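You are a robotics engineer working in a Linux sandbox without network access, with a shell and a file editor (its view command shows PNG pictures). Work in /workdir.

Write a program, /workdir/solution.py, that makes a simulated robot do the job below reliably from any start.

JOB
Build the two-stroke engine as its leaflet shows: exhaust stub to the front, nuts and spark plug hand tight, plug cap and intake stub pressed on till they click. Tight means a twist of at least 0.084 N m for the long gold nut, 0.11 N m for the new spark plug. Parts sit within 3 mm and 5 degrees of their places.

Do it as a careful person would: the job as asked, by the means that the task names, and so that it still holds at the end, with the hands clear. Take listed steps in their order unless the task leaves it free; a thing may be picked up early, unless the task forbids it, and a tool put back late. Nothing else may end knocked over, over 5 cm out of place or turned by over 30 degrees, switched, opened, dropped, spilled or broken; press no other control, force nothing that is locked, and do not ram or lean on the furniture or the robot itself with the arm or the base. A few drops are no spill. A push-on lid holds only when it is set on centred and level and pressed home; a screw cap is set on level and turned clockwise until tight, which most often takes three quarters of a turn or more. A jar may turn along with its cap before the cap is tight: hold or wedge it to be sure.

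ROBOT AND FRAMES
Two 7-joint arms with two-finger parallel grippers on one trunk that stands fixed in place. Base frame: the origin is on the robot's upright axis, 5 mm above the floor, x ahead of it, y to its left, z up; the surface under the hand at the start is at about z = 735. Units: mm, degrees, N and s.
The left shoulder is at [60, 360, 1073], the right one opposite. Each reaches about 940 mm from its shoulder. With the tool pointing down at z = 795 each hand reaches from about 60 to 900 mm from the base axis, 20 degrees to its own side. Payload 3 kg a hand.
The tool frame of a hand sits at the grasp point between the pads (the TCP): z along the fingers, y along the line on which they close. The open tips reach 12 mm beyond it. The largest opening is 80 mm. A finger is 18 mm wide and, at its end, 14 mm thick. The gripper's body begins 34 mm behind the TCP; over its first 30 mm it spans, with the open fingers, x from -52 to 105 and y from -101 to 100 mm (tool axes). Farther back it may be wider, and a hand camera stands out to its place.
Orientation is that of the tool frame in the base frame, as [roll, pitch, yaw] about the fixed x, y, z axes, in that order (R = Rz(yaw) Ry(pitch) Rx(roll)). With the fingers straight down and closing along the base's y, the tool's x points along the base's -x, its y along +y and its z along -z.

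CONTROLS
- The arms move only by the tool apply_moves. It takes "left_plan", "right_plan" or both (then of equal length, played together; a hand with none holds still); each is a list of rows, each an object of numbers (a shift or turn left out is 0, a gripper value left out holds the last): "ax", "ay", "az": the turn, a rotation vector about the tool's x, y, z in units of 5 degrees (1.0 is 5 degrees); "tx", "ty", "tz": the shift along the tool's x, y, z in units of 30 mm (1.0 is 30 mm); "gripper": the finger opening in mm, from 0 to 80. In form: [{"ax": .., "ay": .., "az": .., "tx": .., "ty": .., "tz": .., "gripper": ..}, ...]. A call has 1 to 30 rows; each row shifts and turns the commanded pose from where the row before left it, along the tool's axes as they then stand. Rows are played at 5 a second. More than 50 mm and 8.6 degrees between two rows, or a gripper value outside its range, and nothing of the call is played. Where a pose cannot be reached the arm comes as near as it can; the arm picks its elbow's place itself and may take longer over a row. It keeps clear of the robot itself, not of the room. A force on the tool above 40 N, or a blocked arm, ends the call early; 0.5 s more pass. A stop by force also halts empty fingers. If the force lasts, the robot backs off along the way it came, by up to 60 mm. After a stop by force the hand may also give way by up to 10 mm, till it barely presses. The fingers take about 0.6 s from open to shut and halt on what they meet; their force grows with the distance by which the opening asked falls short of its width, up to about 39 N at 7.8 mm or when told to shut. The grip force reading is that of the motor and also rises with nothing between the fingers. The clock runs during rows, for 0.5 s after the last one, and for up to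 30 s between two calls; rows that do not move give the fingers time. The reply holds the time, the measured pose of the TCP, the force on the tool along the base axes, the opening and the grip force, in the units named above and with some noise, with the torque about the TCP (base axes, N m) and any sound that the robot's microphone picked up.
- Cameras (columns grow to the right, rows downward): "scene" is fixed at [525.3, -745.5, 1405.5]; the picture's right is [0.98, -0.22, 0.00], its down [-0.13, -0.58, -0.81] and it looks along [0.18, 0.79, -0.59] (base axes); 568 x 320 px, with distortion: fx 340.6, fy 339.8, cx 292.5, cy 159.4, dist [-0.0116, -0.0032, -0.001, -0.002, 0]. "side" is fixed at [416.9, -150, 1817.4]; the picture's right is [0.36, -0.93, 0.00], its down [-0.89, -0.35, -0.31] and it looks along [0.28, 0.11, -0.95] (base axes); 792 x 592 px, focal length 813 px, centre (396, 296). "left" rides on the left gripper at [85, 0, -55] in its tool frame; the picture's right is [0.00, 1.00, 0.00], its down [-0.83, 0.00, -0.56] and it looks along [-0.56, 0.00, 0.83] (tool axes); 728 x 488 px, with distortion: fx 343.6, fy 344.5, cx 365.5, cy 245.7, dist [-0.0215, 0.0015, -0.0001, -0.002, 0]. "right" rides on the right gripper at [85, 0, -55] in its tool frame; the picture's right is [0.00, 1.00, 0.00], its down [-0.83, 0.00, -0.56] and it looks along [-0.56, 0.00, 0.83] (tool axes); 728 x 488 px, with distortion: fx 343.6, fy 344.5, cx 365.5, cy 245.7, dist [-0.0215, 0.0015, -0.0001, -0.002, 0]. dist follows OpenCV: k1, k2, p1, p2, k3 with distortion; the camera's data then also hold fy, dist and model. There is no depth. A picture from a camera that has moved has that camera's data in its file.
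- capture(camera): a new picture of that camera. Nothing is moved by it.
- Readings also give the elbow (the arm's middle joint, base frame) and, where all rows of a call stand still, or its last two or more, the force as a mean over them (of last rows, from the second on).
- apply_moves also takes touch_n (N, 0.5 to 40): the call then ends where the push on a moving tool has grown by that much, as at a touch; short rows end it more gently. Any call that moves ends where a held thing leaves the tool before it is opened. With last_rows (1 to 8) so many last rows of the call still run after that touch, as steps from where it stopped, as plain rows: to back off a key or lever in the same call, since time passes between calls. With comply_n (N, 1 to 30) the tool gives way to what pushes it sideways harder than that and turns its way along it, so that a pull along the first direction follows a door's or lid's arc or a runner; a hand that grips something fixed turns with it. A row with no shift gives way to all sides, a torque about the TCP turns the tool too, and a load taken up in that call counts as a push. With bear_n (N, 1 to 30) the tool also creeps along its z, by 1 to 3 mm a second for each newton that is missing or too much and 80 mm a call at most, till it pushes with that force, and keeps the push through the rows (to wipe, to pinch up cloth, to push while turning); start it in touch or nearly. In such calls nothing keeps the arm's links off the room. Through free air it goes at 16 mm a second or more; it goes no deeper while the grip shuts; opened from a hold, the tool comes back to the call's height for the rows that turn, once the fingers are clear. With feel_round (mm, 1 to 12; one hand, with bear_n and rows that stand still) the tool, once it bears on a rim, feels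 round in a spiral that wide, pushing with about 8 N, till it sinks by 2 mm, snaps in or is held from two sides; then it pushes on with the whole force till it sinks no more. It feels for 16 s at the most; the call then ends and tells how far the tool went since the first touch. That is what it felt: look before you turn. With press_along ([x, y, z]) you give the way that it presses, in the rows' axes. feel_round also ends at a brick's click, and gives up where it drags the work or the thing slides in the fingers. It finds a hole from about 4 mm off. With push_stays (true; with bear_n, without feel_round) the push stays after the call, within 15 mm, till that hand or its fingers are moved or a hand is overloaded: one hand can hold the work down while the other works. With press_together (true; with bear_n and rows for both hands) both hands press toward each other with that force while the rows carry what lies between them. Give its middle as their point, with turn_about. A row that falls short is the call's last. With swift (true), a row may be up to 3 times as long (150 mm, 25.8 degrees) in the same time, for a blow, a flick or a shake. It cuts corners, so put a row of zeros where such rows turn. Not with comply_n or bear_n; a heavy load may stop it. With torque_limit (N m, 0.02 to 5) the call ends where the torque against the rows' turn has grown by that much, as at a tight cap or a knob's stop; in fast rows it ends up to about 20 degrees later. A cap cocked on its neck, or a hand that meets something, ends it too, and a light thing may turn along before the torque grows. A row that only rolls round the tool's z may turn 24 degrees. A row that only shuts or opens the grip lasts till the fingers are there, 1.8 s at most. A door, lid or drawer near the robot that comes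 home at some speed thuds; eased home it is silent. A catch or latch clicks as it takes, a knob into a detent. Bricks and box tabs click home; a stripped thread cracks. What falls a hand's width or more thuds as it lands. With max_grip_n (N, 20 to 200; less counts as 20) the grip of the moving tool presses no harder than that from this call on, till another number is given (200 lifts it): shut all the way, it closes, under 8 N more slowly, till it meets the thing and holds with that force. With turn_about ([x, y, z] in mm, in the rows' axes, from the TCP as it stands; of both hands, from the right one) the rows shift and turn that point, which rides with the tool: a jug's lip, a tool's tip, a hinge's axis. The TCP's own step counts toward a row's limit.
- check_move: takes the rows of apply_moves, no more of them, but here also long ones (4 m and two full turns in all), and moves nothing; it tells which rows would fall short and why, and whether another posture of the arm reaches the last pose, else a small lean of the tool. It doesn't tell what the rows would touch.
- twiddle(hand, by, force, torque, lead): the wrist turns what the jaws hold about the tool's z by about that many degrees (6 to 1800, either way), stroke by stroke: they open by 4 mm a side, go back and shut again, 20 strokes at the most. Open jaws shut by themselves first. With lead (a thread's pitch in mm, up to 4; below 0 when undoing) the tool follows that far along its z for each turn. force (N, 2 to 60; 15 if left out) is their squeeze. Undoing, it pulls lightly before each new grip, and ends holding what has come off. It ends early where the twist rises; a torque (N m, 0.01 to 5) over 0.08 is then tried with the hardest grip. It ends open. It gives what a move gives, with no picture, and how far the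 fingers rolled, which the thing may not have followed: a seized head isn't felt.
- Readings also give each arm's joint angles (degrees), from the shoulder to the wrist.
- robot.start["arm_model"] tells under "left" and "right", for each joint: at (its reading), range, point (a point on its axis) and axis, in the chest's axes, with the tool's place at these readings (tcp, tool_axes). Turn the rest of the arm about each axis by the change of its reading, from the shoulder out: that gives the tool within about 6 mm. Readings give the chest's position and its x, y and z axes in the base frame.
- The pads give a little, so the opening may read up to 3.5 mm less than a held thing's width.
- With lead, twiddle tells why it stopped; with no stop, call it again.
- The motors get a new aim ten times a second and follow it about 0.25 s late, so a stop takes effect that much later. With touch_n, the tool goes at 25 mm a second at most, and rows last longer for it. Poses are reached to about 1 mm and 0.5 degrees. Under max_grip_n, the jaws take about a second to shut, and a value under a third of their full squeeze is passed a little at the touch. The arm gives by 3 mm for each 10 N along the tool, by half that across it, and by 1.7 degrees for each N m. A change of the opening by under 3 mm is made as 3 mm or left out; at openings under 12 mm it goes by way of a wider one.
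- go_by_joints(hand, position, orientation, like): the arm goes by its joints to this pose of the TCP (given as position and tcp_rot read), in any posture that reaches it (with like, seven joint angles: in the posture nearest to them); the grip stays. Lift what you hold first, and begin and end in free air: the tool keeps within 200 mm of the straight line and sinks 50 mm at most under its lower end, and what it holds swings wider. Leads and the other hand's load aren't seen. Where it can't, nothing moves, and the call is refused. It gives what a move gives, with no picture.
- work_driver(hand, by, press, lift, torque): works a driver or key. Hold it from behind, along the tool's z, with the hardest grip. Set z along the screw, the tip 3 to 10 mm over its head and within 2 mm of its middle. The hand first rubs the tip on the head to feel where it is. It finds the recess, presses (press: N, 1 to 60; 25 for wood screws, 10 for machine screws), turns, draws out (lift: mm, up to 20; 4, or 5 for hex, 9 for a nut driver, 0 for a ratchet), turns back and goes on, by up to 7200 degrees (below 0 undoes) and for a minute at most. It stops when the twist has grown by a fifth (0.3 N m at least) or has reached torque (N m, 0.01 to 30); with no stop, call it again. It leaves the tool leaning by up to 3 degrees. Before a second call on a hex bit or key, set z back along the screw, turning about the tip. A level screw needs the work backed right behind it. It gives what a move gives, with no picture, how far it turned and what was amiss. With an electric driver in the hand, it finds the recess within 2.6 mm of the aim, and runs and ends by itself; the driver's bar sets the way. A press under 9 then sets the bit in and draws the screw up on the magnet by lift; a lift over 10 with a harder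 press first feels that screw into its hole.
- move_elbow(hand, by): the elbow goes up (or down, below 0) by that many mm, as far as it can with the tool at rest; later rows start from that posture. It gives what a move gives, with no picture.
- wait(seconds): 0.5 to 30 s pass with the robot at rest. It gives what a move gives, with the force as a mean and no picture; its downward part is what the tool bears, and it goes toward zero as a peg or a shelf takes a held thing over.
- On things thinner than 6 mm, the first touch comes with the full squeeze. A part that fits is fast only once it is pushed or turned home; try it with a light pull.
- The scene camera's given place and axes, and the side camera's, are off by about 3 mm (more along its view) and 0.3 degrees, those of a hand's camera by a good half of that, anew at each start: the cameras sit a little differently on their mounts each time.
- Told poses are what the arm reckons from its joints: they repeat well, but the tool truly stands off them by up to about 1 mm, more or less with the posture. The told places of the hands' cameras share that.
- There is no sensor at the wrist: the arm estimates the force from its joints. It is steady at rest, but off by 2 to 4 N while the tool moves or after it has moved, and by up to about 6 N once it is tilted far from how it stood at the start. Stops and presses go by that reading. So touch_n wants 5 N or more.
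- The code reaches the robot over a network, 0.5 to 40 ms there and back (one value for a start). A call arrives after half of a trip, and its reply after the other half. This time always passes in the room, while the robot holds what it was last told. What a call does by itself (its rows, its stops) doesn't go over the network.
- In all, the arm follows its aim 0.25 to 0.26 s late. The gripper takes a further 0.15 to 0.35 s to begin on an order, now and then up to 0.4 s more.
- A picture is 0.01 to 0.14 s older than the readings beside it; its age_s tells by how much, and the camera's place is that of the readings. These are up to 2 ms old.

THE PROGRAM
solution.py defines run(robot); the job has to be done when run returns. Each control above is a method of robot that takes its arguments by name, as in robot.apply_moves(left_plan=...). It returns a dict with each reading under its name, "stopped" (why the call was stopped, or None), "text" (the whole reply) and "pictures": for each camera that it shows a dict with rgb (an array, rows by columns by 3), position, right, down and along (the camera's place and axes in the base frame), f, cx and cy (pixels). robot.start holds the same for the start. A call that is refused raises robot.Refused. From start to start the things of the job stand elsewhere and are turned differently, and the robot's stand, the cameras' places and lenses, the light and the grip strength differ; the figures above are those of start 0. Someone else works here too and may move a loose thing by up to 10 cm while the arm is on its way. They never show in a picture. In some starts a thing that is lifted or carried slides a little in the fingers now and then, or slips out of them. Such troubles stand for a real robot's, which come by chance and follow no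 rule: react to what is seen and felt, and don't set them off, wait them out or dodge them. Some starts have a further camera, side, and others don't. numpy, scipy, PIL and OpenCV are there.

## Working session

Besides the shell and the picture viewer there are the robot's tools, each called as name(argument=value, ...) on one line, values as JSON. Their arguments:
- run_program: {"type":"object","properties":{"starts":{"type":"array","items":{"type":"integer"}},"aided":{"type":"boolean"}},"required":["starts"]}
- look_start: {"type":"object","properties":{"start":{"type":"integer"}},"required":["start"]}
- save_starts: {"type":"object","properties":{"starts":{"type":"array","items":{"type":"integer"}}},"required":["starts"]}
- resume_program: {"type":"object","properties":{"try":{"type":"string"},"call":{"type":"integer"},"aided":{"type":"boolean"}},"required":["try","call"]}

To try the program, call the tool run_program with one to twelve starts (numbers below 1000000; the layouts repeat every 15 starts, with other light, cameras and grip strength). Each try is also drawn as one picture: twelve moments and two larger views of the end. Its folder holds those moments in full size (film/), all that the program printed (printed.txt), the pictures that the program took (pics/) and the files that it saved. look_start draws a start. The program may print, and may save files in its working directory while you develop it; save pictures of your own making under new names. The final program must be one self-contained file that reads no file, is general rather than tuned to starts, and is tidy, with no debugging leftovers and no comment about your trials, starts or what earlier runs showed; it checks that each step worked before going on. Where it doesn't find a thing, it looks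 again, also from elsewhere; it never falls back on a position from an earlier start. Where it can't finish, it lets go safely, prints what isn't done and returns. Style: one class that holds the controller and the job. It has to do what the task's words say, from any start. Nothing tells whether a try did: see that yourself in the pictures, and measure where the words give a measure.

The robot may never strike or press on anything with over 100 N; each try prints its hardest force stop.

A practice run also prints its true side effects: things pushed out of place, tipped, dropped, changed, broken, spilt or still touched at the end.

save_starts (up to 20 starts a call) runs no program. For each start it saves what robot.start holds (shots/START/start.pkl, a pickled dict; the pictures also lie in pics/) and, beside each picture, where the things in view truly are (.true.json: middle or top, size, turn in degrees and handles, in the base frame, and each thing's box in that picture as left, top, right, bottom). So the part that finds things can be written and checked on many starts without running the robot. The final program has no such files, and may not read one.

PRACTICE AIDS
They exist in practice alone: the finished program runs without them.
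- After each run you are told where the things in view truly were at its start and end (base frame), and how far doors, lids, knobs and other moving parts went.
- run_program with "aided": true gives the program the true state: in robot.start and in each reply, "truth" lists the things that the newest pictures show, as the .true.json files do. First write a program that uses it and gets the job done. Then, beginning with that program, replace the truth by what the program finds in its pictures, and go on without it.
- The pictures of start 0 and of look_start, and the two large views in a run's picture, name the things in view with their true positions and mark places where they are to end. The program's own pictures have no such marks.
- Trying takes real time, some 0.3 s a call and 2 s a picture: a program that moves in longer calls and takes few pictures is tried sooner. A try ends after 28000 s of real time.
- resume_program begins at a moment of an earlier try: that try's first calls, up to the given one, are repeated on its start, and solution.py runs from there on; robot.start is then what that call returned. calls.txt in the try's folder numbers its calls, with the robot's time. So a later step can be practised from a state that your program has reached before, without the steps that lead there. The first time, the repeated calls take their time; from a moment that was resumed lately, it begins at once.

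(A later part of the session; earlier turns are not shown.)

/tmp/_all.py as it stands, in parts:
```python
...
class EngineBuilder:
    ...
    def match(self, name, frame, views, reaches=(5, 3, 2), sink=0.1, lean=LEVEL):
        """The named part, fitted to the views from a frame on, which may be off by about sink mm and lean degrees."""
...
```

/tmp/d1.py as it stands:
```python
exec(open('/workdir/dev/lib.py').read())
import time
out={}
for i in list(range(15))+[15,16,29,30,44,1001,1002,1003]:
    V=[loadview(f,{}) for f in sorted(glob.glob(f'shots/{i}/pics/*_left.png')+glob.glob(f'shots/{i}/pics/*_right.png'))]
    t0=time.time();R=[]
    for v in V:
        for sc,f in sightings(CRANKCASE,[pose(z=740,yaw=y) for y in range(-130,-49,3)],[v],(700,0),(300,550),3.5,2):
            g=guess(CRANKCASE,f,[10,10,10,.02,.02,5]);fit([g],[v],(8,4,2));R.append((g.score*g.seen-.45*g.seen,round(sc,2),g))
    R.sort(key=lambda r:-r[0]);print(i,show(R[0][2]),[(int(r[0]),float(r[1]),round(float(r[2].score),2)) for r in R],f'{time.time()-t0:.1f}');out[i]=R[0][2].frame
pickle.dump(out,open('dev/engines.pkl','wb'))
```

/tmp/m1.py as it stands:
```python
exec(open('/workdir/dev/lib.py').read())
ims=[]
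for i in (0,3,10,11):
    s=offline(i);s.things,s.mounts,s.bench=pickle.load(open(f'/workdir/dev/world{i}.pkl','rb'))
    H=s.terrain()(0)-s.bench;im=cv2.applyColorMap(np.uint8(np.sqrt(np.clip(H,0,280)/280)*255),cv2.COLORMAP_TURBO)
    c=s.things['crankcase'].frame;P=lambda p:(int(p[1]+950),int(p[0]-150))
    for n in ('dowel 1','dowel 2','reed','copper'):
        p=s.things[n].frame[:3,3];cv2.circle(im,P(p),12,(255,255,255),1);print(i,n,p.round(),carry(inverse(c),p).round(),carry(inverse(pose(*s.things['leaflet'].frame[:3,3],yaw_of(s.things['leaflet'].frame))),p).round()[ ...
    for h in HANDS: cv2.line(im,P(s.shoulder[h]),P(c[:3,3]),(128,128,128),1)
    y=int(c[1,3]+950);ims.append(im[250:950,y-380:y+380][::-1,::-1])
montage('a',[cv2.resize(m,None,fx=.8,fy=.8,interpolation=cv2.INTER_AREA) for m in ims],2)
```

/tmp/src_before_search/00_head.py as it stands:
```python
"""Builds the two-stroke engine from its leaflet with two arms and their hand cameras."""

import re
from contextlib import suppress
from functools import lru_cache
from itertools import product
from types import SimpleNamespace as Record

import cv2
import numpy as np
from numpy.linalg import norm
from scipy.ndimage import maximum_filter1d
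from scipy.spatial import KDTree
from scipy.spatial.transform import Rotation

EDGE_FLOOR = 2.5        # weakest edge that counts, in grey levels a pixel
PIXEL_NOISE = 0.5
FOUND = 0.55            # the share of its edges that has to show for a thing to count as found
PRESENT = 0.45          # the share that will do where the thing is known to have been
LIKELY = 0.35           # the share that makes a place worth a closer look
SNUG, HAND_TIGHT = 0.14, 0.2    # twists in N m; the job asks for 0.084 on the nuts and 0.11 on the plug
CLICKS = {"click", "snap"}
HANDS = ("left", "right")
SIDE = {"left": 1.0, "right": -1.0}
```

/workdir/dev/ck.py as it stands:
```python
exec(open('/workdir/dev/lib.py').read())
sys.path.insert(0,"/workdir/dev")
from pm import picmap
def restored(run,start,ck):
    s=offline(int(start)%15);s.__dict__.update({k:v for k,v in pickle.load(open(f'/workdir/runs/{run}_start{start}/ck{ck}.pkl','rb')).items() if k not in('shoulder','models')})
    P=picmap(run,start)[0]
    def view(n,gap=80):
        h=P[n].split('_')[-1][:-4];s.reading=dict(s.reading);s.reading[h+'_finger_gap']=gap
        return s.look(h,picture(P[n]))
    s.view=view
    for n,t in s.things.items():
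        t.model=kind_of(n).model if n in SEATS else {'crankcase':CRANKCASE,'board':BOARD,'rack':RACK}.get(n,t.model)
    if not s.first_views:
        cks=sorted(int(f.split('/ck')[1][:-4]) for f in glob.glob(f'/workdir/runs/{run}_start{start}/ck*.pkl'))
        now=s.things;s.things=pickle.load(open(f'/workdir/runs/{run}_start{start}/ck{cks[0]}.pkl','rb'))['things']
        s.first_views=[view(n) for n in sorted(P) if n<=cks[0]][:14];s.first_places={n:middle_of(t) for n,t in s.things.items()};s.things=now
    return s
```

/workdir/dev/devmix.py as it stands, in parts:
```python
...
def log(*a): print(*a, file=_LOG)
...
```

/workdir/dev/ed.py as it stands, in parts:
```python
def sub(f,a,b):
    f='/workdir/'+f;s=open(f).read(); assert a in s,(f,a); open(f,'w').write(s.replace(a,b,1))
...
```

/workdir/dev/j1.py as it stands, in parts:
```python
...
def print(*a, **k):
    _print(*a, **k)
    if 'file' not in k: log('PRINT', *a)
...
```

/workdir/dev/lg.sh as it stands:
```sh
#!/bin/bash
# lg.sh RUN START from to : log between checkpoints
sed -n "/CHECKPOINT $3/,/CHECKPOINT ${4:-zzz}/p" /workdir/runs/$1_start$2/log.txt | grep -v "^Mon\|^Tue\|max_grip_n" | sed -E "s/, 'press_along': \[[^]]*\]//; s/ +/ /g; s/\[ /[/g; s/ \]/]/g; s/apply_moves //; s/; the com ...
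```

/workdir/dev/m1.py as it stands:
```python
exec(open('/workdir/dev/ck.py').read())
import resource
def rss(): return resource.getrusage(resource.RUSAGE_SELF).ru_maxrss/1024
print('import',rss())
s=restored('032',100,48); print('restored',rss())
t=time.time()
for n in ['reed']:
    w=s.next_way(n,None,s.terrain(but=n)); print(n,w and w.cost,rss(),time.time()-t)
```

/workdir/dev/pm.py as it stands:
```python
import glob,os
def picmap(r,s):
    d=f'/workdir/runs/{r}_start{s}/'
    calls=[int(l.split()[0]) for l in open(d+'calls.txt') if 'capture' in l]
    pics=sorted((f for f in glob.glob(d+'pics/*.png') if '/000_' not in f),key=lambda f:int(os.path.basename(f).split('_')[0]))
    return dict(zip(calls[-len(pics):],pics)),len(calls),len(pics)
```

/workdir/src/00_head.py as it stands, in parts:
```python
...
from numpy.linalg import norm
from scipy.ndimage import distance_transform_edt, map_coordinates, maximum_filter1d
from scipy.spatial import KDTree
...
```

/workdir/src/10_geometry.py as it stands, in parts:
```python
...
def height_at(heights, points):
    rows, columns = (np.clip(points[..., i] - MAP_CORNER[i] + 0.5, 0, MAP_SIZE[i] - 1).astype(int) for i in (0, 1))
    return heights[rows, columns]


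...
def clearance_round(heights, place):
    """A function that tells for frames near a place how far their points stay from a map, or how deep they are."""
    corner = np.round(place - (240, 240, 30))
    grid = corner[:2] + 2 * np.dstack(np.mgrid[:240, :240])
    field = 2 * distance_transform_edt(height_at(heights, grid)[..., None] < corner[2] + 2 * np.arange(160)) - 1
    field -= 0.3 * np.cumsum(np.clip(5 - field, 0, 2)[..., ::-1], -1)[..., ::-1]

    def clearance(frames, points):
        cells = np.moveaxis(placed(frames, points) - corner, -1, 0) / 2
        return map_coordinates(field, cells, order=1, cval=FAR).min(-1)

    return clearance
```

```bash
cd /workdir && W=190 dev/lg.sh 032 110 reed | head -50; for s in 104 105 108; do echo == $s; grep -B6 -A6 "LOSE.*reed" runs/032_start$s/log.txt | grep -v "joints" | cut -c1-170 | head -16; done
```

```text
CHECKPOINT reed call 678 clock 1750.2
PLAN reed right c8 det1 tilt 0 grip 0 w42 yaw -143 turn -52 span 571 open 54 1s
 #681 joints right [44. 33. 0. 104. -0. 44. 7.] [-1. -0. 1. 0. -1. 0. 0.]
 at [526.28 97.69 744.97] yaw -52.54 tilt 0.04 score 0.94 n 516 
 hold #691 [0.36 0.06 -35.07] r[0.04 -0.06 -89.83] 0.82/140 firm 41.2
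 #694 joints right [51. 39. -0. 92. -0. 48. -9.] [-1. 0. 2. 0. -1. 0. 1.]
 hold #696 [0.33 0.08 -35.15] r[0.1 -0.09 -89.9] 0.91/140 firm 41.2
 hold #699 [0.31 0.02 -35.2] r[0.14 -0.12 -90.01] 0.97/140 firm 41.2
 line_up ([0. -160. 0.] r[0. -0. 56.36], drop 0.0)
 #700 right {touch_n: 6} p[498.8, 177.4, 780.3] F[-2.4, 0.7, -0.2] gap 41.2/26.8 row 4: TOUCH
 lower True 8.0 [0.42 0.4 0.13] r[0.27 -0.08 -0.31]
PLAN reed right c6 det0 tilt 45 grip 45 w36 yaw -30 turn 6 span 626 open 48 1s
 at [498.28 177.4 744.97] yaw 150.20 tilt 0.01 score 0.90 n 466 
 hold #715 [22.31 -0.03 -27.01] r[-0.04 -44.84 0.1] 0.72/120 firm 35.5
 #717 right {} p[508.0, 151.6, 892.1] F[1.1, -0.6, 0.4] gap 0.0/19.0 row 6: the held thing left the tool
 LOSE #718 reed [508. 151.6 892.1] []
PRINT The reed valve: it slipped out of the fingers.
CHECKPOINT search call 718 clock 1800.8
 spot #727 reed [534.96 81.38 778.55] yaw -67.29 tilt 180.00 score 0.88 n 400
 TRUE []
PLAN reed None 93s
PLAN reed None 96s
PRINT The reed valve: no hand can get at it.
PLAN reed None 96s
PLAN reed None 95s
PRINT The reed valve: no hand can get at it.
PLAN reed None 95s
PLAN reed None 88s
PRINT The reed valve: no hand can get at it.
PLAN reed None 84s
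PLAN reed None 88s
PRINT The reed valve: no hand can get at it.
PLAN reed None 80s
PLAN reed None 71s
PRINT The reed valve: no hand can get at it.
PLAN reed None 67s
PLAN reed None 66s
PRINT The reed valve: no hand can get at it.
Traceback (most recent call last):
 File "solution.py", line 1988, in run
 for n in ONLY or list(SEATS)[:UPTO]: s.install(n)
 ~~~~~~~~~^^^
 File "solution.py", line 1967, in _install
 return EngineBuilder.install(s, n)
 ~~~~~~~~~~~~~~~~~~~~~^^^^^^
 File "solution.py", line 1879, in install
 self.persist(self.place, name)
 ~~~~~~~~~~~~^^^^^^^^^^^^^^^^^^
 File "solution.py", line 1872, in persist
 return step(name)
== 104
CHECKPOINT reed call 725 clock 1837.3
Mon Jan  4 11:16:07 2027
PLAN reed right c4 det0 tilt 24 grip 24 w36 yaw -100 turn 41 span 541 open 48 0s
 LOSE #735 reed [500.94 121.1  732.62] []
PRINT The reed valve: it was no longer at its place.
CHECKPOINT search call 735 clock 1850.0
 spot #753 reed [458.59 174.63 734.37] yaw 81.27 tilt 55.97 score 1.08 n 306
 TRUE []
--
  #783 apply_moves left {'touch_n': 6} p[447.3, -61.1, 762.7] F[-0.1, 1.8, 0.1] gap 41.3/33.3 stopped in row 4 (left hand): TOUCH
 lower True 8.0 [-0.3  -2.18  1.02] r[ 0.37  0.18 -0.05]
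PLAN reed left c8 det1 tilt 56 grip 0 w42 yaw -0 turn 23 span 485 open 54 1s
 LOSE #797 reed [470.98 -61.54 735.98] []
PRINT The reed valve: it was no longer at its place.
CHECKPOINT search call 797 clock 2001.2
 spot #813 reed [464.92 -61.16 733.82] yaw -91.15 tilt 56.04 score 1.04 n 363
== 105
 guide #698 h -1.0 [ -0.66   1.19 205.96] r[-0.09  0.01 38.05] 0.89/115
CHECKPOINT reed call 698 clock 1759.1
Mon Jan  4 11:18:35 2027
PLAN reed right c4 det0 tilt 24 grip 24 w36 yaw -150 turn -95 span 432 open 48 1s
 LOSE #706 reed [493.6   -4.92 746.06] []
PRINT The reed valve: it was no longer at its place.
CHECKPOINT search call 706 clock 1769.7
 spot #723 reed [493.56  -1.07 747.65] yaw -148.30 tilt 55.99 score 1.10 n 353
 TRUE []
PLAN reed left c9 det1 tilt 44 grip 12 w42 yaw 122 turn 34 span 673 open 54 1s
== 108
 guide #740 h -0.9 [ -0.46   0.38 205.64] r[-0.15  0.02 19.88] 0.83/115
CHECKPOINT reed call 740 clock 2045.9
Mon Jan  4 11:24:22 2027
PLAN reed right c2 det0 tilt 24 grip 24 w36 yaw -0 turn 116 span 494 open 48 1s
 LOSE #746 reed [468.95 -79.25 747.77] []
PRINT The reed valve: it was no longer at its place.
CHECKPOINT search call 746 clock 2057.2
 spot #762 reed [470.12 -79.46 748.95] yaw -0.18 tilt 56.00 score 0.93 n 378
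 TRUE []
PLAN reed right c9 det1 tilt 44 grip 12 w42 yaw 90 turn -70 span 420 open 54 1s
 at [470.5  -78.56 750.05] yaw 179.67 tilt 55.98 score 0.76 n 518 turn err 0.3
```

```bash
cd /workdir && python3 - <<'E'
exec(open('dev/ed.py').read())
sub('src/10_geometry.py','''    grid = corner[:2] + 2 * np.dstack(np.mgrid[:240, :240])
    field = 2 * distance_transform_edt(height_at(heights, grid)[..., None] < corner[2] + 2 * np.arange(160)) - 1
''','''    tops = height_at(heights, corner[:2] + 2 * np.dstack(np.mgrid[:240, :240])) - corner[2]
    aside = np.array([cv2.distanceTransform(np.uint8(tops < 2 * level), cv2.DIST_L2, 0) for level in range(160)])
    field = np.minimum(aside, 14)
    for under in range(1, 14):
        field[under:] = np.minimum(field[under:], np.hypot(aside[:-under], under))
    field = 2 * np.moveaxis(field, 0, -1) - 1
''')
sub('src/00_head.py','distance_transform_edt, ','')
E
export OMP_NUM_THREADS=1; python3 dev/m1.py; cd dev; ls ../runs/032_start110/pics | tail -8; grep -n "spot\|LOSE" ../runs/032_start130/log.txt | cut -c1-150 | tail -12;  python3 crop.py a None 1 2 032:110:722,727
```

```text
import 83.5
restored 173.96484375
reed 15.802693788220957 548.55078125 34.959460496902466
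773_right.json
773_right.png
779_right.json
779_right.png
782_right.json
782_right.png
785_right.json
785_right.png
4: spot #54 head [715.74 215.43 739.34] yaw 122.08 tilt 0.03 score 0.94 n 2624
5: spot #54 reed [867.48 -23.08 739.32] yaw -164.52 tilt 0.02 score 0.94 n 755
6: spot #54 dowel 1 [788.34  65.24 739.41] yaw 0.00 tilt 0.00 score 0.74 n 393
7: spot #54 dowel 2 [850.83  36.45 739.33] yaw -0.00 tilt 0.00 score 0.73 n 393
14: LOSE #70 reed [867.7  -24.38 739.32] []
19: spot #88 reed [872.22  -8.38 741.54] yaw 56.89 tilt 56.02 score 0.93 n 306
133: LOSE #338 barrel [703.2   34.76 840.35] []
141: LOSE #353 barrel [ 671.3   28.5 1014.1] []
145: LOSE #361 barrel [703.13  34.6  840.32] []
149: LOSE #371 barrel [703.01  34.6  840.47] []
157: LOSE #386 barrel [ 670.5   27.8 1017.2] []
198:    log(f' LOSE #{s.ncall}', n, a[0], s.tr(kind_of(n).label.split()[-1])); EngineBuilder.lose(s, n, *a)Traceback (most recent call last):
  File "/workdir/dev/crop.py", line 8, in <module>
    f=picmap(r,s)[0][int(k)];im=cv2.imread(f)
      ~~~~~~~~~~~~~~^^^^^^^^
KeyError: 722
```

```bash
cd /workdir/dev && python3 -c "
from pm import picmap
print(sorted(picmap('032',110)[0])[-5:]); print([k for k in sorted(picmap('032',130)[0]) if 55<k<95 or 280<k<345])"; cat crop.py; cd ..; W=200 dev/lg.sh 032 130 survey dowel | head -24;  W=200 dev/lg.sh 032 130 green | head -42
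```

```text
[711, 715, 721, 724, 727]
[60, 62, 64, 66, 74, 79, 82, 85, 88, 289, 297, 300, 302, 306, 310, 314, 321, 328, 332, 336, 338, 339, 343]
# crop.py NAME box scale cols files...
from pm import *
import sys,cv2,numpy as np,glob
name,box,sc,cols=sys.argv[1],eval(sys.argv[2]),float(sys.argv[3]),int(sys.argv[4]);ims=[]
for a in sys.argv[5:]:
    r,s,n=a.split(':')
    for k in n.split(','):
        f=picmap(r,s)[0][int(k)];im=cv2.imread(f)
        if box: im=im[box[1]:box[3],box[0]:box[2]]
        im=cv2.resize(im[::-1,::-1],None,fx=sc,fy=sc,interpolation=cv2.INTER_CUBIC if sc>1 else cv2.INTER_AREA);im=(255*(im/255.)**.75).astype(np.uint8);cv2.putText(im,f'{s}:{k}',(3,14),0,.5,(0,255,255),1);ims.append(im)
ims+=[0*ims[0]]*(-len(ims)%cols)
cv2.imwrite(f'/workdir/view/{name}.png',np.vstack([np.hstack(ims[i:i+cols]) for i in range(0,len(ims),cols)]))
CHECKPOINT survey call 54 clock 87.2
PLAN reed right c16 det1 tilt 44 grip 44 w50 yaw 50 turn -157 span 717 open 66 CRAMPED swivel 9 74s
 #57 joints right [20. 65. -1. 53. 53. 39. 110.] [0. -0. -0. 0. 0. 0. -0.]
 #58 joints right [15. 65. 7. 53. 44. 37. 113.] [0. 0. -0. -0. 0. 0. 0.]
 at [867.7 -24.38 739.32] yaw -164.71 tilt 0.02 score 0.95 n 636 turn err 0.2
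 LOSE #70 reed [867.7 -24.38 739.32] []
PRINT The reed valve: the fingers did not close on it.
CHECKPOINT search call 70 clock 115.4
 #76 joints right [-0. 39. 14. 95. 20. 32. -66.] [-1. 0. 1. 0. -1. -0. 1.]
 #77 joints right [12. 38. -0. 94. 34. 35. -74.] [-1. -0. 2. 0. -2. -1. 1.]
 spot #88 reed [872.22 -8.38 741.54] yaw 56.89 tilt 56.02 score 0.93 n 306
 TRUE []
PLAN reed None 36s
PRINT The reed valve: no hand can get at it.
PLAN reed None 29s
PRINT The reed valve: no hand can get at it.
CHECKPOINT dowel 1 call 88 clock 178.2
CHECKPOINT green call 231 clock 505.1
PLAN green left c0 det0 tilt 0 grip 0 w64 yaw -172 turn 54 span 445 open 76 0s
 at [580.77 347.81 754.77] yaw -82.20 tilt 0.07 score 0.90 n 957 
 hold #246 [-0.28 -0.61 -8.93] r[-0.32 0.32 -90.02] 0.86/290 firm 63.2
 hold #250 [-0.17 -0.6 -10.25] r[-0.32 0.67 -83.25] 0.81/293 LOOSE 62.8
 hold #253 [-0.17 -0.62 -10.24] r[-0.27 0.68 -83.22] 0.84/293 firm 62.8
 hold #256 [-0.17 -0.59 -10.24] r[-0.24 0.71 -83.16] 0.81/293 firm 62.8
 line_up ([-0.2 0.59 90.77] r[-0. -0. -0.02], drop 69.8)
 lower True 101.0 [0.8 0.73 70.47] r[-0.02 0.07 0.23]
 ring #262 True [4.01 4.59 4.15] [3.33 3.99 3.47] 
CHECKPOINT barrel call 262 clock 558.4
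PLAN barrel left c0 det0 tilt 0 grip 0 w26.5 yaw 136 turn 24 span 434 open 38 0s
 at [559.63 185.55 739.54] yaw -43.84 tilt 0.13 score 0.79 n 1317 
 hold #275 [-0.32 30.17 -62.35] r[-0.02 0.19 -0.01] 0.80/393 firm 24.2
 #276 joints left [8. 19. 13. 134. -9. 28. -15.] [-0. 0. 0. -0. -1. 0. 0.]
 #277 joints left [23. 19. -0. 134. 1. 27. -22.] [-1. 0. 1. -0. -1. 0. 1.]
 hold #280 [-0.31 30.13 -62.33] r[-0.06 0.17 0.06] 0.85/392 firm 24.2
 hold #289 [-0.26 30.08 -62.34] r[-0.11 0.15 0.06] 0.82/393 firm 24.2
 line_up ([-0.18 0.1 95.54] r[-0. 0. -0.25], drop 0.0)
 #291 left {touch_n: 6} p[674.3, 27.4, 905.0] F[1.3, 0.1, -5.6] gap 24.2/35.6 row 25: TOUCH
 #292 left {bear_n: 9, feel_round: 3} p[672.8, 28.1, 901.3] F[3.1, -2.3, -2.9] gap 24.2/36.0 the left tool went since the first touch: [-1.2, 1.1, -3.3] | row 5: it sank and bears again, or is held fr
 #293 left {touch_n: 6} p[672.8, 28.1, 901.4] F[1.5, -0.3, -4.4] gap 24.2/36.4 row 3: TOUCH
 lower True 6.0 [0.34 0.53 5.31] r[1.89 -0.96 0.11]
 guide #297 h 7.3 [0.5 0.81 101.28] r[1.46 -1.42 -0.08] 0.79/401
PRINT The cylinder barrel: it does not sit right.
PLAN barrel left c1 det0 tilt 0 grip 0 w26.5 yaw 102 turn -4 span 611 open 38 0s
 at [703.34 34.53 840.29] yaw -78.16 tilt 0.11 score 0.53 n 1170 
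 hold #310 [0.55 30.39 -64.21] r[0.04 -0.42 0.3] 0.68/363 LOOSE 24.2
 hold #314 [0.75 30.63 -67.44] r[0.4 -0.79 0.1] 0.85/386 LOOSE 24.2
 hold #321 [0.74 30.63 -67.43] r[0.4 -0.79 0.1] 0.86/386 firm 24.2
 line_up ([-0.38 0.17 95.43] r[-0. 0. -0.11], drop 0.0)
 #323 left {touch_n: 6} p[674.4, 27.1, 909.0] F[1.6, -1.1, -4.2] gap 24.2/36.8 row 25: TOUCH
 #324 left {bear_n: 9, feel_round: 3} p[672.6, 28.2, 906.8] F[3.1, -2.9, -3.8] gap 24.2/35.7 the left tool went since the first touch: [-1.5, 1.3, -1.9] | row 5: it sank and bears again, or is held fr
 lower True 6.0 [0.64 1.14 5.8] r[2.5 -1.19 0.08]
 guide #328 h 7.0 [0.66 1.01 101.04] r[1.57 -1.48 -0.07] 0.80/414
PRINT The cylinder barrel: it does not sit right.
PLAN barrel left c1 det0 tilt 0 grip 0 w26.5 yaw 102 turn -4 span 611 open 38 0s
 LOSE #338 barrel [703.2 34.76 840.35] []
PRINT The cylinder barrel: it was no longer at its place.
 guide #339 h 7.0 [0.44 0.78 101.04] r[1.48 -1.45 -0.15] 0.76/326
PLAN barrel left c1 det0 tilt 0 grip 0 w26.5 yaw 102 turn -5 span 611 open 38 0s
 at [703.16 34.54 840.15] yaw -78.21 tilt 0.11 score 0.55 n 1155 
```

```bash
cd /workdir/dev && python3 -c "
from pm import picmap
print([k for k in sorted(picmap('032',130)[0]) if 200<k<290])"; python3 crop.py a None 0.9 2 032:110:724,727 032:130:66,85,262,314; cd ..; grep -n "worked\|dowel" runs/032_start130/log.txt | cut -c1-170 | head -20
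```

```text
[201, 207, 213, 220, 223, 225, 237, 239, 242, 246, 250, 253, 256, 262, 266, 268, 271, 275, 280, 289]
6: spot #54 dowel 1 [788.34  65.24 739.41] yaw 0.00 tilt 0.00 score 0.74 n 393
7: spot #54 dowel 2 [850.83  36.45 739.33] yaw -0.00 tilt 0.00 score 0.73 n 393
25:CHECKPOINT dowel 1 call 88 clock 178.2
27:PLAN dowel 1 left c15 det0 tilt 37 grip 35 w10.5 yaw -128 turn 95 span 707 open 20 1s
47: worked []
48:CHECKPOINT dowel 2 call 138 clock 314.4
50:PLAN dowel 2 None 18s
51:PLAN dowel 2 left c43 det1 tilt 34 grip 34 w10.5 yaw -22 turn -113 span 703 open 80 CRAMPED swivel -64 18s
52:PRINT The dowel: no hand can get at it.
53:PLAN dowel 2 left c41 det1 tilt 35 grip 35 w10.5 yaw -21 turn -112 span 702 open 80 CRAMPED swivel -66 18s
54:PLAN dowel 2 left c45 det1 tilt 34 grip 33 w10.5 yaw -17 turn -108 span 702 open 80 CRAMPED swivel -56 18s
75:PLAN dowel 2 left c0 det0 tilt 0 grip 0 w10.5 yaw 135 turn 36 span 530 open 20 0s
90: worked []
```

View /workdir/view/a.png

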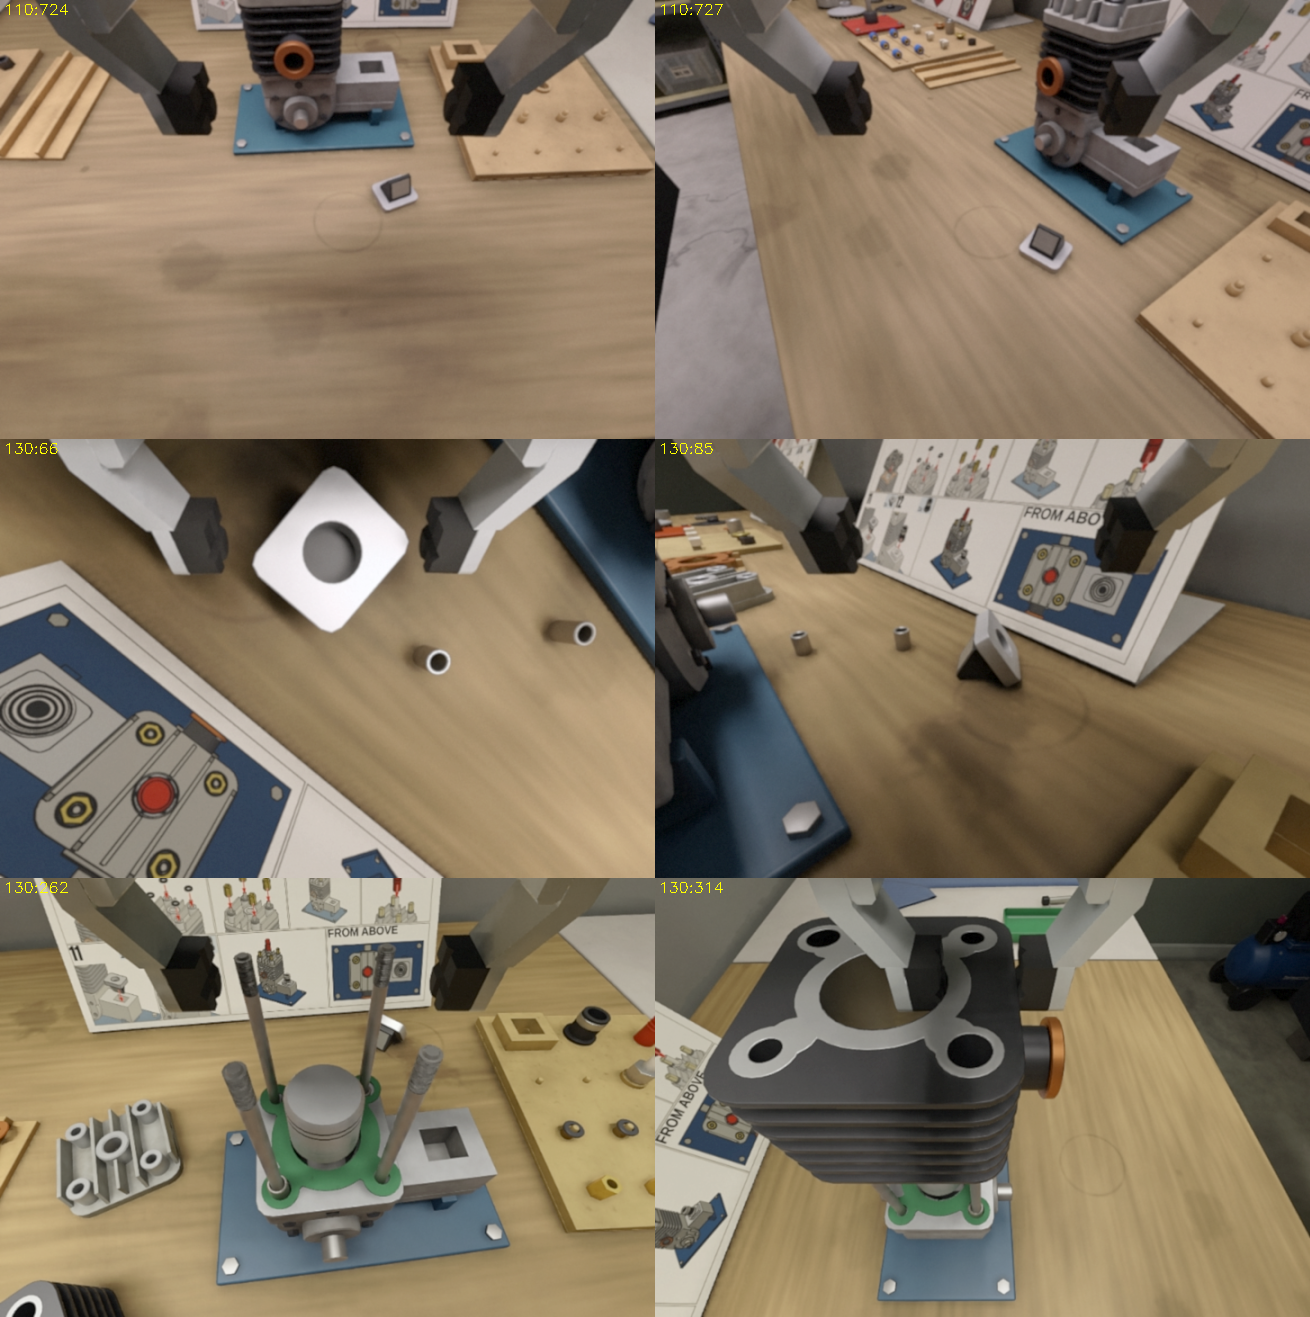

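```bash
cd /workdir && cat dev/fall.py dev/d1.py; python3 dev/fall.py 030 | cut -c1-170 | head -90
```

```text
import re,glob,sys
num=lambda t:[round(float(x)) for x in re.findall(r'-?\d+\.?\d*',t)]
rows=[]
for d in sorted(glob.glob(f'/workdir/runs/{sys.argv[1]}_start*')):
    st=d.split('start')[1];cur=''
    for l in open(d+'/log.txt'):
        if l.startswith('CHECKPOINT search'): ck=l.split()[-3]
        if l.startswith('FALLEN'):
            fr,tr,fo=re.search(r'from (.*) true (.*) found (.*)',l).groups();t=num(tr);f=num(fo)
            cur+=f' ck{ck} '+(f'z{t[2]} t{t[4]} d{max(abs(t[0]-num(fr)[0]),abs(t[1]-num(fr)[1]))}' if t else '?')+(' NONE' if not f else f" t{f[7]} s{fo.split()[-3][1:]}"+(f' e{max(abs(a-b) for a,b in zip(t[:3],f[:3]))}' if t else ''))+';'
        if l.startswith('PRINT'): cur+=' <'+' '.join(l.split(':')[1].split()[-3:])+'>'
        if l.startswith('RESULT'):
            w=l.split();rows.append((w[2],f"{w[2]} {st} {w[1]}{cur}"+(' TB' if 'Traceback' in l else '')));cur=''
for r in sorted(rows): print(r[1])

def near_truth(s, n):
    word = {'green': 'green', 'copper': 'copper', 'head': 'finned head', 'plug': 'spark', 'cap': 'zzz', 'stub': 'zzz'}.get(n, kind_of(n).label.split()[-1])
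    known = [carry(t.frame, t.model.middle) for k, t in s.things.items() if k != n and k in SEATS] + s.gone
    return [t for t in s.tr(word) if min(norm(np.array(t[0]) - k) for k in known) > 8]
def local_search(s, n):
    place = s.missing[n]; s.save('search ' + n)
    views = s.look_at(np.append(place[:2], s.bench), 330, 3); T = near_truth(s, n)
    ok = s.spot(n, s.candidates(n, views, place[:2], (170, 170)))
    if not T: s.call('capture', camera='scene'); T = near_truth(s, n)
    mid = carry(s.things[n].frame, kind_of(n).model.middle) if ok else None
    log('FALLEN', n, 'from', place, 'true', T, 'found', mid, ok and show(s.things[n]))
    if T and (not ok or norm(mid - T[0][0]) > 6):
        s.look_at(np.array(T[0][0]), 190, 2); log(f'CLOSE #{s.ncall}'); s.things.pop(n, None); ok = False
        s.gone.append(np.array(T[0][0])); r = kind_of(n).model.radius
        s.things['junk ' + n] = guess(shape([prism(AXIS, float(r), -float(r), float(min(r, 20)))], 10), pose(*T[0][0]), np.ones(6))
    if not ok: raise RuntimeError('not found')
Dev.search = local_search
def run(robot):
    s = Dev(robot); s.gone = []; s.read_start(); s.survey()
    rng = np.random.default_rng(int(abs(robot.start['left_position'][0]) * 10) + SEED); t0 = time.time()
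    for n in ['washer 1', 'nut 1', 'plug', rng.choice(['green', 'copper']), 'stub', 'dowel 1', 'washer 3', 'nut 3', 'reed', 'cap', rng.choice(['barrel', 'head'])]:
        n = str(n)
        if time.time() - t0 > 4200: break
        try:
            if n in s.missing: continue
            seat = Record(frames=s.things['crankcase'].frame @ pose(*SEATS['reed' if n == 'stub' else n], 100 if n in ('reed', 'stub') else 200) @ kind_of(n).seat_turns, depth=0, drop=8, base=None, least_drop=0)
            way = s.plan(n, s.things[n].frame, seat)
            if not way or way.cost > 14: continue
            s.take(n, way); held = s.load()
            st = s.best_setting(s.terrain(), s.hand, seat, inverse(held.frame), s.width)
            route = s.route(s.terrain(), s.hand, s.tool(s.hand), raised(st.frame, 16) @ inverse(held.frame), s.gap(s.hand), held)
            k = int(len(route) * rng.uniform(.1, .85)); s.move(s.hand, *route[:k + 1]); s.move(s.hand, *route[k:k + 3], speed=120, gap=min(80, s.width + 5))
            log('DROP', n, rel(s, route[k])); s.move(s.hand, rest=5)
            with suppress(Setback): EngineBuilder.lose(s, n, route[min(k + 1, len(route) - 1)][:3, 3], '')
            s.persist(s.fetch, n, tries=4)
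            for _ in range(2):
                if abs(s.things[n].frame[2, 2]) < .9 or (s.things[n].frame[2, 2] < 0 and not kind_of(n).two_ended): s.persist(s.fetch, n, tries=2)
            s.look(s.hand); log('RESULT ok', n, show(s.things[n]), near_truth(s, n))
        except Exception as e:
            log('RESULT fail', n, repr(e) if isinstance(e, (Setback, RuntimeError)) else traceback.format_exc())
            with suppress(Exception):
                if s.held: s.set_aside()
    for h in HANDS: s.park(h)
def print(*a, **k):
    _print(*(() if k else ('PRINT',)), *a, file=_LOG)
SEED = 0
barrel 0 ok ck562 z767 t1 d52 t0 s.79 e2;
barrel 1 fail ck758 z761 t0 d52 t0 s.84 e28;
barrel 5 ok ck611 z778 t0 d19 t0 s.87 e1;
barrel 6 fail ck848 z794 t90 d93 NONE;
barrel 8 fail ck666 z779 t0 d67 t0 s.89 e30;
barrel 9 fail ck539 z913 t26 d20 NONE;
cap 0 ok ck510 ? t0 s.83;
cap 1 ok ck694 ? t0 s.86;
cap 11 ok ck659 ? t86 s.86;
cap 13 ok ck871 ? t0 s.94;
cap 14 ok ck632 ? t90 s.73;
cap 3 fail ck502 ? NONE;
cap 4 ok ck748 ? t90 s.92; <get at it.>
cap 5 ok ck555 ? t0 s.98;
cap 6 fail
cap 7 ok ck717 ? t0 s.92;
cap 8 ok ck544 ? t90 s.93;
cap 9 fail
copper 11 ok ck247 z746 t0 d13 t0 s.90 e0;
copper 13 fail ck247 z749 t0 d31 t0 s.91 e1; <of the fingers.> ck274 z749 t0 d416 NONE;
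copper 14 fail ck239 z743 t0 d50 t0 s.91 e1; <get at it.> <get at it.> <get at it.> <get at it.>
copper 4 ok ck304 z748 t17 d31 t17 s.93 e1;
copper 8 fail ck223 z759 t12 d41 t12 s.95 e0; <get at it.> <get at it.> <get at it.> <get at it.>
dowel 0 fail
dowel 1 fail ck500 z735 t90 d226 NONE;
dowel 13 fail ck423 z753 t90 d55 NONE;
dowel 14 fail ck375 z750 t0 d31 t0 s.80 e1; <of the fingers.> ck402 z747 t90 d46 NONE;
dowel 4 fail ck526 z750 t0 d38 t0 s.89 e0; <get at it.> <get at it.> <get at it.> <get at it.>
dowel 6 ok ck574 z752 t0 d13 t0 s.76 e0;
dowel 7 ok ck442 z741 t0 d1 t0 s.73 e0;
dowel 9 fail ck476 z754 t90 d13 t13 s.64 e124;
green 0 fail ck278 z736 t180 d40 t0 s.90 e1; <get at it.> <get at it.> <get at it.> <get at it.>
green 1 ok ck333 z731 t0 d41 t0 s.91 e1;
green 3 ok ck211 z748 t0 d61 t0 s.92 e1;
green 5 fail ck277 z748 t0 d0 t0 s.90 e1; <get at it.> <get at it.> <get at it.> <get at it.>
green 6 ok ck342 z754 t14 d35 t14 s.90 e1; <close on it.> ck374 z749 t5 d8 t5 s.92 e1; <close on it.> ck404 z745 t0 d21 t0 s.00 e1;
green 7 ok ck250 z734 t0 d39 t0 s.92 e1; <close on it.> ck274 z734 t0 d8 t0 s.92 e1;
green 9 fail ck241 z761 t16 d25 t16 s.89 e1; <close on it.> ck272 z761 t16 d17 t16 s.83 e1; <close on it.> ck302 z761 t16 d31 t0 s.70 e163;
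head 11 ok ck777 z759 t0 d4 t0 s.91 e0;
head 13 ok ck930 z761 t0 d1 t0 s.95 e0;
head 14 ok ck761 z756 t1 d12 t0 s.03 e1;
head 3 fail ck560 z760 t0 d15 t0 s.93 e1; <be put aside.> ck628 z780 t30 d17 NONE;
head 4 ok ck931 z748 t0 d28 t0 s.94 e1;
head 7 ok ck771 z746 t0 d3 t0 s.95 e0; <be put aside.> ck875 z754 t9 d11 t8 s.91 e1; <be put aside.> ck1016 z746 t0 d6 t0 s.03 e0;
nut 0 ok ck124 z744 t0 d1 t0 s.74 e1;
nut 0 ok ck449 z744 t0 d2 t0 s.78 e1;
nut 1 ok ck129 z737 t90 d16 t90 s.91 e1;
nut 1 ok ck610 z739 t0 d0 t0 s.80 e1;
nut 11 ok ck131 z755 t0 d8 t0 s.74 e1;
nut 11 ok ck538 z755 t0 d2 t0 s.78 e0;
nut 13 ok ck100 z757 t0 d21 t0 s.75 e1;
nut 13 ok ck545 z755 t90 d33 t90 s.92 e1;
nut 14 ok ck131 z751 t0 d21 t0 s.80 e1;
nut 14 ok ck520 z751 t0 d30 t0 s.83 e1;
nut 3 fail ck477 z756 t0 d3 t0 s.81 e1; <get at it.> <get at it.> <get at it.> <get at it.>
nut 3 ok ck109 z756 t0 d1 t0 s.83 e1;
nut 4 ok ck132 z744 t0 d39 t0 s.75 e0;
nut 4 ok ck663 z744 t0 d1 t0 s.73 e0;
nut 5 ok ck126 z756 t0 d31 t0 s.82 e0;
nut 5 ok ck497 z756 t0 d1 t0 s.80 e0;
nut 6 ok ck124 z754 t0 d40 t0 s.79 e0;
nut 6 ok ck683 z754 t0 d18 t0 s.72 e0;
nut 7 ok ck129 z742 t0 d33 t0 s.83 e1;
nut 7 ok ck559 z750 t0 d28 t0 s.76 e1; <get at it.>
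nut 8 fail ck132 z762 t90 d88 t90 s.89 e0; <get at it.> <get at it.> <get at it.> <get at it.>
nut 8 ok ck457 z757 t0 d33 t0 s.82 e1;
nut 9 fail
nut 9 ok ck129 z758 t0 d2 t0 s.75 e1;
plug 0 ok ck188 z746 t90 d101 t90 s.81 e1;
plug 1 ok ck243 z741 t90 d90 t90 s.76 e1;
plug 11 ok ck180 z756 t90 d60 t90 s.79 e1;
plug 13 ok ck157 z759 t90 d92 t90 s.81 e1;
plug 14 fail ck184 z756 t78 d56 NONE;
plug 3 ok ck161 z794 t0 d35 t0 s.79 e1;
plug 4 ok ck188 z745 t90 d83 t90 s.80 e0;
plug 5 ok ck180 z758 t90 d108 t90 s.74 e0;
plug 6 ok ck182 z769 t90 d48 t90 s.74 e1; <of the fingers.> ck214 z755 t90 d29 t90 s.84 e1; <of the fingers.> ck246 z755 t90 d102 t90 s.71 e1;
plug 7 ok ck182 z744 t90 d107 t90 s.81 e0;
plug 8 ok ck162 z758 t90 d59 t90 s.86 e0;
plug 9 ok ck179 z760 t90 d116 t90 s.80 e1;
reed 1 fail ck664 z806 t1 d12 t180 s.80 e80;
reed 11 ok ck587 z757 t56 d142 t56 s.99 e2;
reed 13 fail ck673 z766 t70 d91 t70 s.85 e1; <be put aside.> ck832 z762 t40 d98 t180 s.61 e11;
reed 14 ok ck579 z759 t0 d0 t0 s.93 e1;
reed 4 fail ck722 z751 t180 d94 t180 s.81 e1; <get at it.> <get at it.> <get at it.> <get at it.>
reed 5 fail
reed 6 ok ck736 z755 t56 d99 t56 s.00 e1;
reed 7 ok ck626 z751 t70 d152 t72 s.86 e1;
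reed 8 fail ck514 z823 t1 d20 t180 s.94 e59;
reed 9 fail
```

```bash
cd /workdir && cat > dev/slips.py <<'E'
import re,glob,sys,collections
C=collections.Counter();S=collections.Counter();per=[]
for r in sys.argv[1:]:
  for d in sorted(glob.glob(f'/workdir/runs/{r}_start*')):
    cur=None;n=0
    for l in open(d+'/log.txt'):
        if l.startswith('PLAN'): cur=l.split()[1]
        if l.startswith(' at '): C[cur]+=1
        if 'slipped out' in l and l.startswith('PRINT'): S[cur]+=1;n+=1
    per.append(n)
print({k:(S[k],C[k]) for k in C},sum(S.values()),sum(C.values()),per)
E
python3 dev/slips.py 028 031 032; cat dev/f0.py; cat dev/p3.py
```

```text
{'reed': (4, 58), 'dowel': (4, 138), 'green': (2, 30), 'barrel': (3, 33), 'copper': (2, 28), 'head': (1, 27), 'washer': (2, 114), 'nut': (4, 110), 'plug': (7, 34), 'cap': (1, 29), 'stub': (0, 24)} 30 625 [5, 0, 4, 0, 0, 0, 0, 0, 1, 1, 2, 1, 0, 4, 1, 0, 1, 1, 1, 0, 0, 0, 0, 0, 0, 0, 0, 4, 0, 0, 1, 3]
exec(open('/workdir/dev/ck.py').read())
def falls(*runs):
    F=[]
    for run in runs:
      for d in sorted(glob.glob(f'/workdir/runs/{run}_start*')):
        st=d.split('start')[1];P=sorted(picmap(run,st)[0])
        for l in open(d+'/log.txt'):
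            if m:=re.match(r'CHECKPOINT search (.*) call (\d+)',l):
                ck=int(m[2]);f=Record(run=run,st=st,name=m[1],ck=ck,far=[c for c in P if c>ck][:3],close=[],true=None,id=f'{m[1].split()[0]} {run[1:]}:{st}:{ck}',found=None);F.append(f)
            if m:=re.match(r'FALLEN .* true (.*) found (\[.*?\]|None)',l):
                T=eval(m[1]);f.true=T[0] if T else None;f.found=None if m[2]=='None' else np.array(m[2][1:-1].split(),float)
            if m:=re.match(r'CLOSE #(\d+)',l): f.close=[c for c in P if f.far[-1]<c<=int(m[1])][-2:]
    return F
def around(v,p,r,size=150,text='',things=()):
    c=project(v,np.array(p,float));k=size/2/(r*v.focal[0]/carry(inverse(v.told),p)[2])
    M=np.array([[-k,0,size/2+k*c[0]],[0,-k,size/2+k*c[1]]]);im=cv2.warpAffine(v.rgb[...,::-1].copy(),M,(size,size),flags=cv2.INTER_CUBIC);im=(255*(im/255.)**.75).astype(np.uint8)
    for t in things:
        if m:=find_edges(v,t,2):
            for q,o in zip(m.pixels,np.abs(edge_terms(m,.8)[0])<.8): cv2.circle(im,tuple(np.round((M@[*q,1])*8).astype(int)),5,(0,255,0) if o else (255,0,255),-1,cv2.LINE_AA,3)
    cv2.putText(im,text,(2,11),0,.38,(0,255,255),1);return im
src=open('/workdir/dev/p2.py').read();exec(src[:src.index('class F')])
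import inspect
for a in sys.argv[1:]:
    i,n=a.split(':');i=int(i);n=n.replace('_',' ')
    s=offline(i);s.things,s.mounts,s.bench=pickle.load(open(f'/workdir/dev/world{i}.pkl','rb'));s.cur=n
    if n not in s.things: s.register(n,guess(DOWEL,pose(568,37,s.bench+5.3,113)@twist(turn=(90,0,0))@pose(z=-7.5),[1]*6))
    print([(o,carry(inverse(t.frame),carry(s.things[n].frame,[(0,0,0),(0,0,15)])).round().tolist()) for o,t in s.things.items() if norm(t.frame[:3,3]-s.things[n].frame[:3,3])<180])
    for o in SEATS:
        if o!=n: s.things.pop(o,None)
    t=time.time();code=inspect.getsource(EngineBuilder.cramped_ways).replace('if way.cost < NO_WAY','');import textwrap;exec(textwrap.dedent(code))
    W=sorted(cramped_ways(s,n,s.things[n].frame,s.terrain(n)),key=lambda w:w.cost);print(a,'%.0fs'%(time.time()-t))
    for w in W[:3]: print('   ',desc(s,w))
```

```bash
cd /workdir && cat > dev/lows.py <<'E'
import re,glob,sys,collections
H=collections.defaultdict(list)
for r in sys.argv[1:]:
  for d in sorted(glob.glob(f'/workdir/runs/{r}_start*')):
    cur=None;n=0
    for l in open(d+'/log.txt'):
        if l.startswith('PLAN'): cur=l.split()[1]
        if 'line_up' in l: n=0
        if 'feel_round' in l: n+=1
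        if m:=re.match(r' lower (\w+) ([\d.]+) \[(.*?)\]',l):
            if m[2]!='8.0': H[cur].append(f"{float(m[3].split()[2]):.0f}"+'f'*n+'!'*(m[1]!='True'))
for k in H: print(k,dict(collections.Counter(H[k])))
E
python3 dev/lows.py 028 031 032; grep -h "feel_round" -B1 -A2 runs/03[12]_start*/log.txt | grep -A2 "gap 24" | grep "feel_round\|lower" | sed -E "s/, 'press_along': \[[^]]*\]//" | cut -c1-230 | head -12; grep -n "40 N\|overload" runs/032_start106/log.txt | cut -c1-260
```

```text
reed {'-6f': 1, '3f': 3, '-0': 5, '18f!': 3, '-2': 1, '2': 4, '25f!': 1, '1': 2, '2f': 1, '3': 9, '24f!': 1, '4f': 1, '4': 4, '12ff!': 1, '17f!': 1, '13ff!': 1, '19f!': 3}
dowel {'66': 2, '-0': 2, '91': 1, '70': 1, '-2': 1, '50f': 1, '-1': 1, '60f': 2, '58f': 4, '30f': 1, '57f': 2, '2': 1, '60': 14, '65': 1, '56f': 2, '58': 1, '61': 10, '59': 4, '7': 1, '62': 2, '94': 1, '72': 1, '63': 1, '64': 2, '6f': 1, '59f': 1, '93f': 1, '93': 1}
green {'70': 17, '69': 8, '94': 1, '71': 2}
barrel {'0': 5, '-1': 4, '1f': 6, '-0f': 3, '-1f': 3, '-0': 3, '1': 3, '0f': 1, '8ff!': 1, '9f!': 1, '7f!': 1, '6ff!': 1, '5f': 1, '6f': 1}
copper {'6': 10, '10': 2, '18': 1, '7f': 1, '5': 7, '11': 1, '9': 1, '17': 1, '16': 1, '7': 1}
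washer {'5': 1, '2': 28, '3': 42, '0': 5, '-0': 3, '1': 9, '4': 14, '5f': 1, '9': 1, '3f': 3, '10': 1, '1f': 1}
nut {'-1': 24, '0': 36, '-0': 35, '-1f': 2, '1': 6, '-2': 3}
head {'0': 14, '-0': 6, '1': 6}
plug {'1': 18, '0': 6, '-0': 1}
cap {'-1': 6, '-0': 10, '1': 2, '0': 7, '1fff': 1, '0f': 1, '-18f': 1}
stub {'1': 19, '2': 4, '3': 1}
  #306 apply_moves right {'bear_n': 9, 'feel_round': 3} p[584.8, 163.4, 888.1] F[0.9, 2.7, -5.4] gap 24.0/32.8 the right tool went since the first touch: [-1.3, -1.3, 0.3] | stopped in row 5 (right hand): it sank and bears again, 
 lower True 6.0 [0.65 0.04 0.68] r[1.03 0.32 0.07]
  #287 apply_moves right {'bear_n': 9, 'feel_round': 3} p[645.5, -6.6, 891.3] F[0.5, 0.0, -5.5] gap 24.2/35.2 the right tool went since the first touch: [-0.4, -0.1, -0.2] | stopped in row 5 (right hand): the force on the tool pas
 lower True 6.0 [0.71 0.44 1.16] r[ 0.34  0.01 -0.05]
  #212 apply_moves right {'bear_n': 9, 'feel_round': 3} p[588.8, 202.1, 899.2] F[1.2, -0.6, -3.6] gap 24.2/32.9 the right tool went since the first touch: [0.0, 0.7, -9.9] | stopped in row 5 (right hand): it sank and bears again, 
 lower True 6.0 [0.13 0.13 0.63] r[ 0.24 -0.08  0.26]
  #205 apply_moves left {'bear_n': 9, 'feel_round': 3} p[638.9, -3.2, 899.0] F[0.1, 1.8, -3.1] gap 24.1/30.8 the left tool went since the first touch: [0.1, 1.2, -9.2] | stopped in row 5 (left hand): it sank and bears again, or is
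 lower True 6.0 [-0.78  0.42  1.29] r[ 0.46 -0.48 -0.02]
  #292 apply_moves left {'bear_n': 9, 'feel_round': 3} p[672.8, 28.1, 901.3] F[3.1, -2.3, -2.9] gap 24.2/36.0 the left tool went since the first touch: [-1.2, 1.1, -3.3] | stopped in row 5 (left hand): it sank and bears again, or 
 lower True 6.0 [0.34 0.53 5.31] r[ 1.89 -0.96  0.11]
  #324 apply_moves left {'bear_n': 9, 'feel_round': 3} p[672.6, 28.2, 906.8] F[3.1, -2.9, -3.8] gap 24.2/35.7 the left tool went since the first touch: [-1.5, 1.3, -1.9] | stopped in row 5 (left hand): it sank and bears again, or 
 lower True 6.0 [0.64 1.14 5.8 ] r[ 2.5  -1.19  0.08]
103:  #287 apply_moves right {'bear_n': 9, 'press_along': [-0.006981260297961552, 0.008726322838859516, 0.9999375546974741], 'feel_round': 3} p[645.5, -6.6, 891.3] F[0.5, 0.0, -5.5] gap 24.2/35.2 the right tool went since the first touch: [-0.4, -0.1, -0.2] | 
```

```bash
cd /workdir && grep -c "lower False" runs/0{28,31,32}_start*/log.txt | grep -v ":0"; W=220 dev/lg.sh 032 130 barrel | sed -n 32,52p
```

```text
runs/028_start3/log.txt:3
runs/028_start7/log.txt:1
runs/031_start12/log.txt:1
runs/031_start42/log.txt:1
runs/032_start101/log.txt:1
runs/032_start104/log.txt:2
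runs/032_start112/log.txt:6
 at [703.16 34.54 840.15] yaw -78.21 tilt 0.11 score 0.55 n 1155 
 hold #351 [0.33 33.28 -62.84] r[-0. -0.01 0.26] 0.14/372 firm 24.2
 #352 left {} p[671.5, 28.9, 1013.9] F[2.1, -1.5, -0.5] gap 0.0/28.5 row 3: the held thing left the tool
 LOSE #353 barrel [671.3 28.5 1014.1] []
PRINT The cylinder barrel: it slipped out of the fingers.
 guide #354 h 6.9 [1.24 0.81 100.93] r[1.35 -1.61 -0.08] 0.83/455
PLAN barrel left c1 det0 tilt 0 grip 0 w26.5 yaw 102 turn -4 span 611 open 38 0s
 LOSE #361 barrel [703.13 34.6 840.32] []
PRINT The cylinder barrel: it was no longer at its place.
 guide #362 h 7.3 [0.35 0.42 101.3] r[1.5 -1.39 -0.12] 0.76/329
PLAN barrel left c0 det0 tilt 0 grip 0 w26.5 yaw 102 turn -4 span 610 open 38 0s
 LOSE #371 barrel [703.01 34.6 840.47] []
PRINT The cylinder barrel: it was no longer at its place.
 guide #372 h 7.3 [0.63 0.85 101.3] r[1.57 -1.37 -0.11] 0.75/326
PLAN barrel left c1 det0 tilt 0 grip 0 w26.5 yaw 102 turn -4 span 611 open 38 0s
 at [703.15 34.62 840.4] yaw -78.17 tilt 0.11 score 0.57 n 1164 
 hold #384 [1.64 30.35 -64.28] r[-0.61 -0.98 -0.23] 0.52/357 LOOSE 24.2
 #385 left {} p[670.4, 27.8, 1017.2] F[2.9, -0.7, 0.7] gap 0.0/28.0 row 3: the held thing left the tool
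 LOSE #386 barrel [670.5 27.8 1017.2] []
PRINT The cylinder barrel: it slipped out of the fingers.
Traceback (most recent call last):
```

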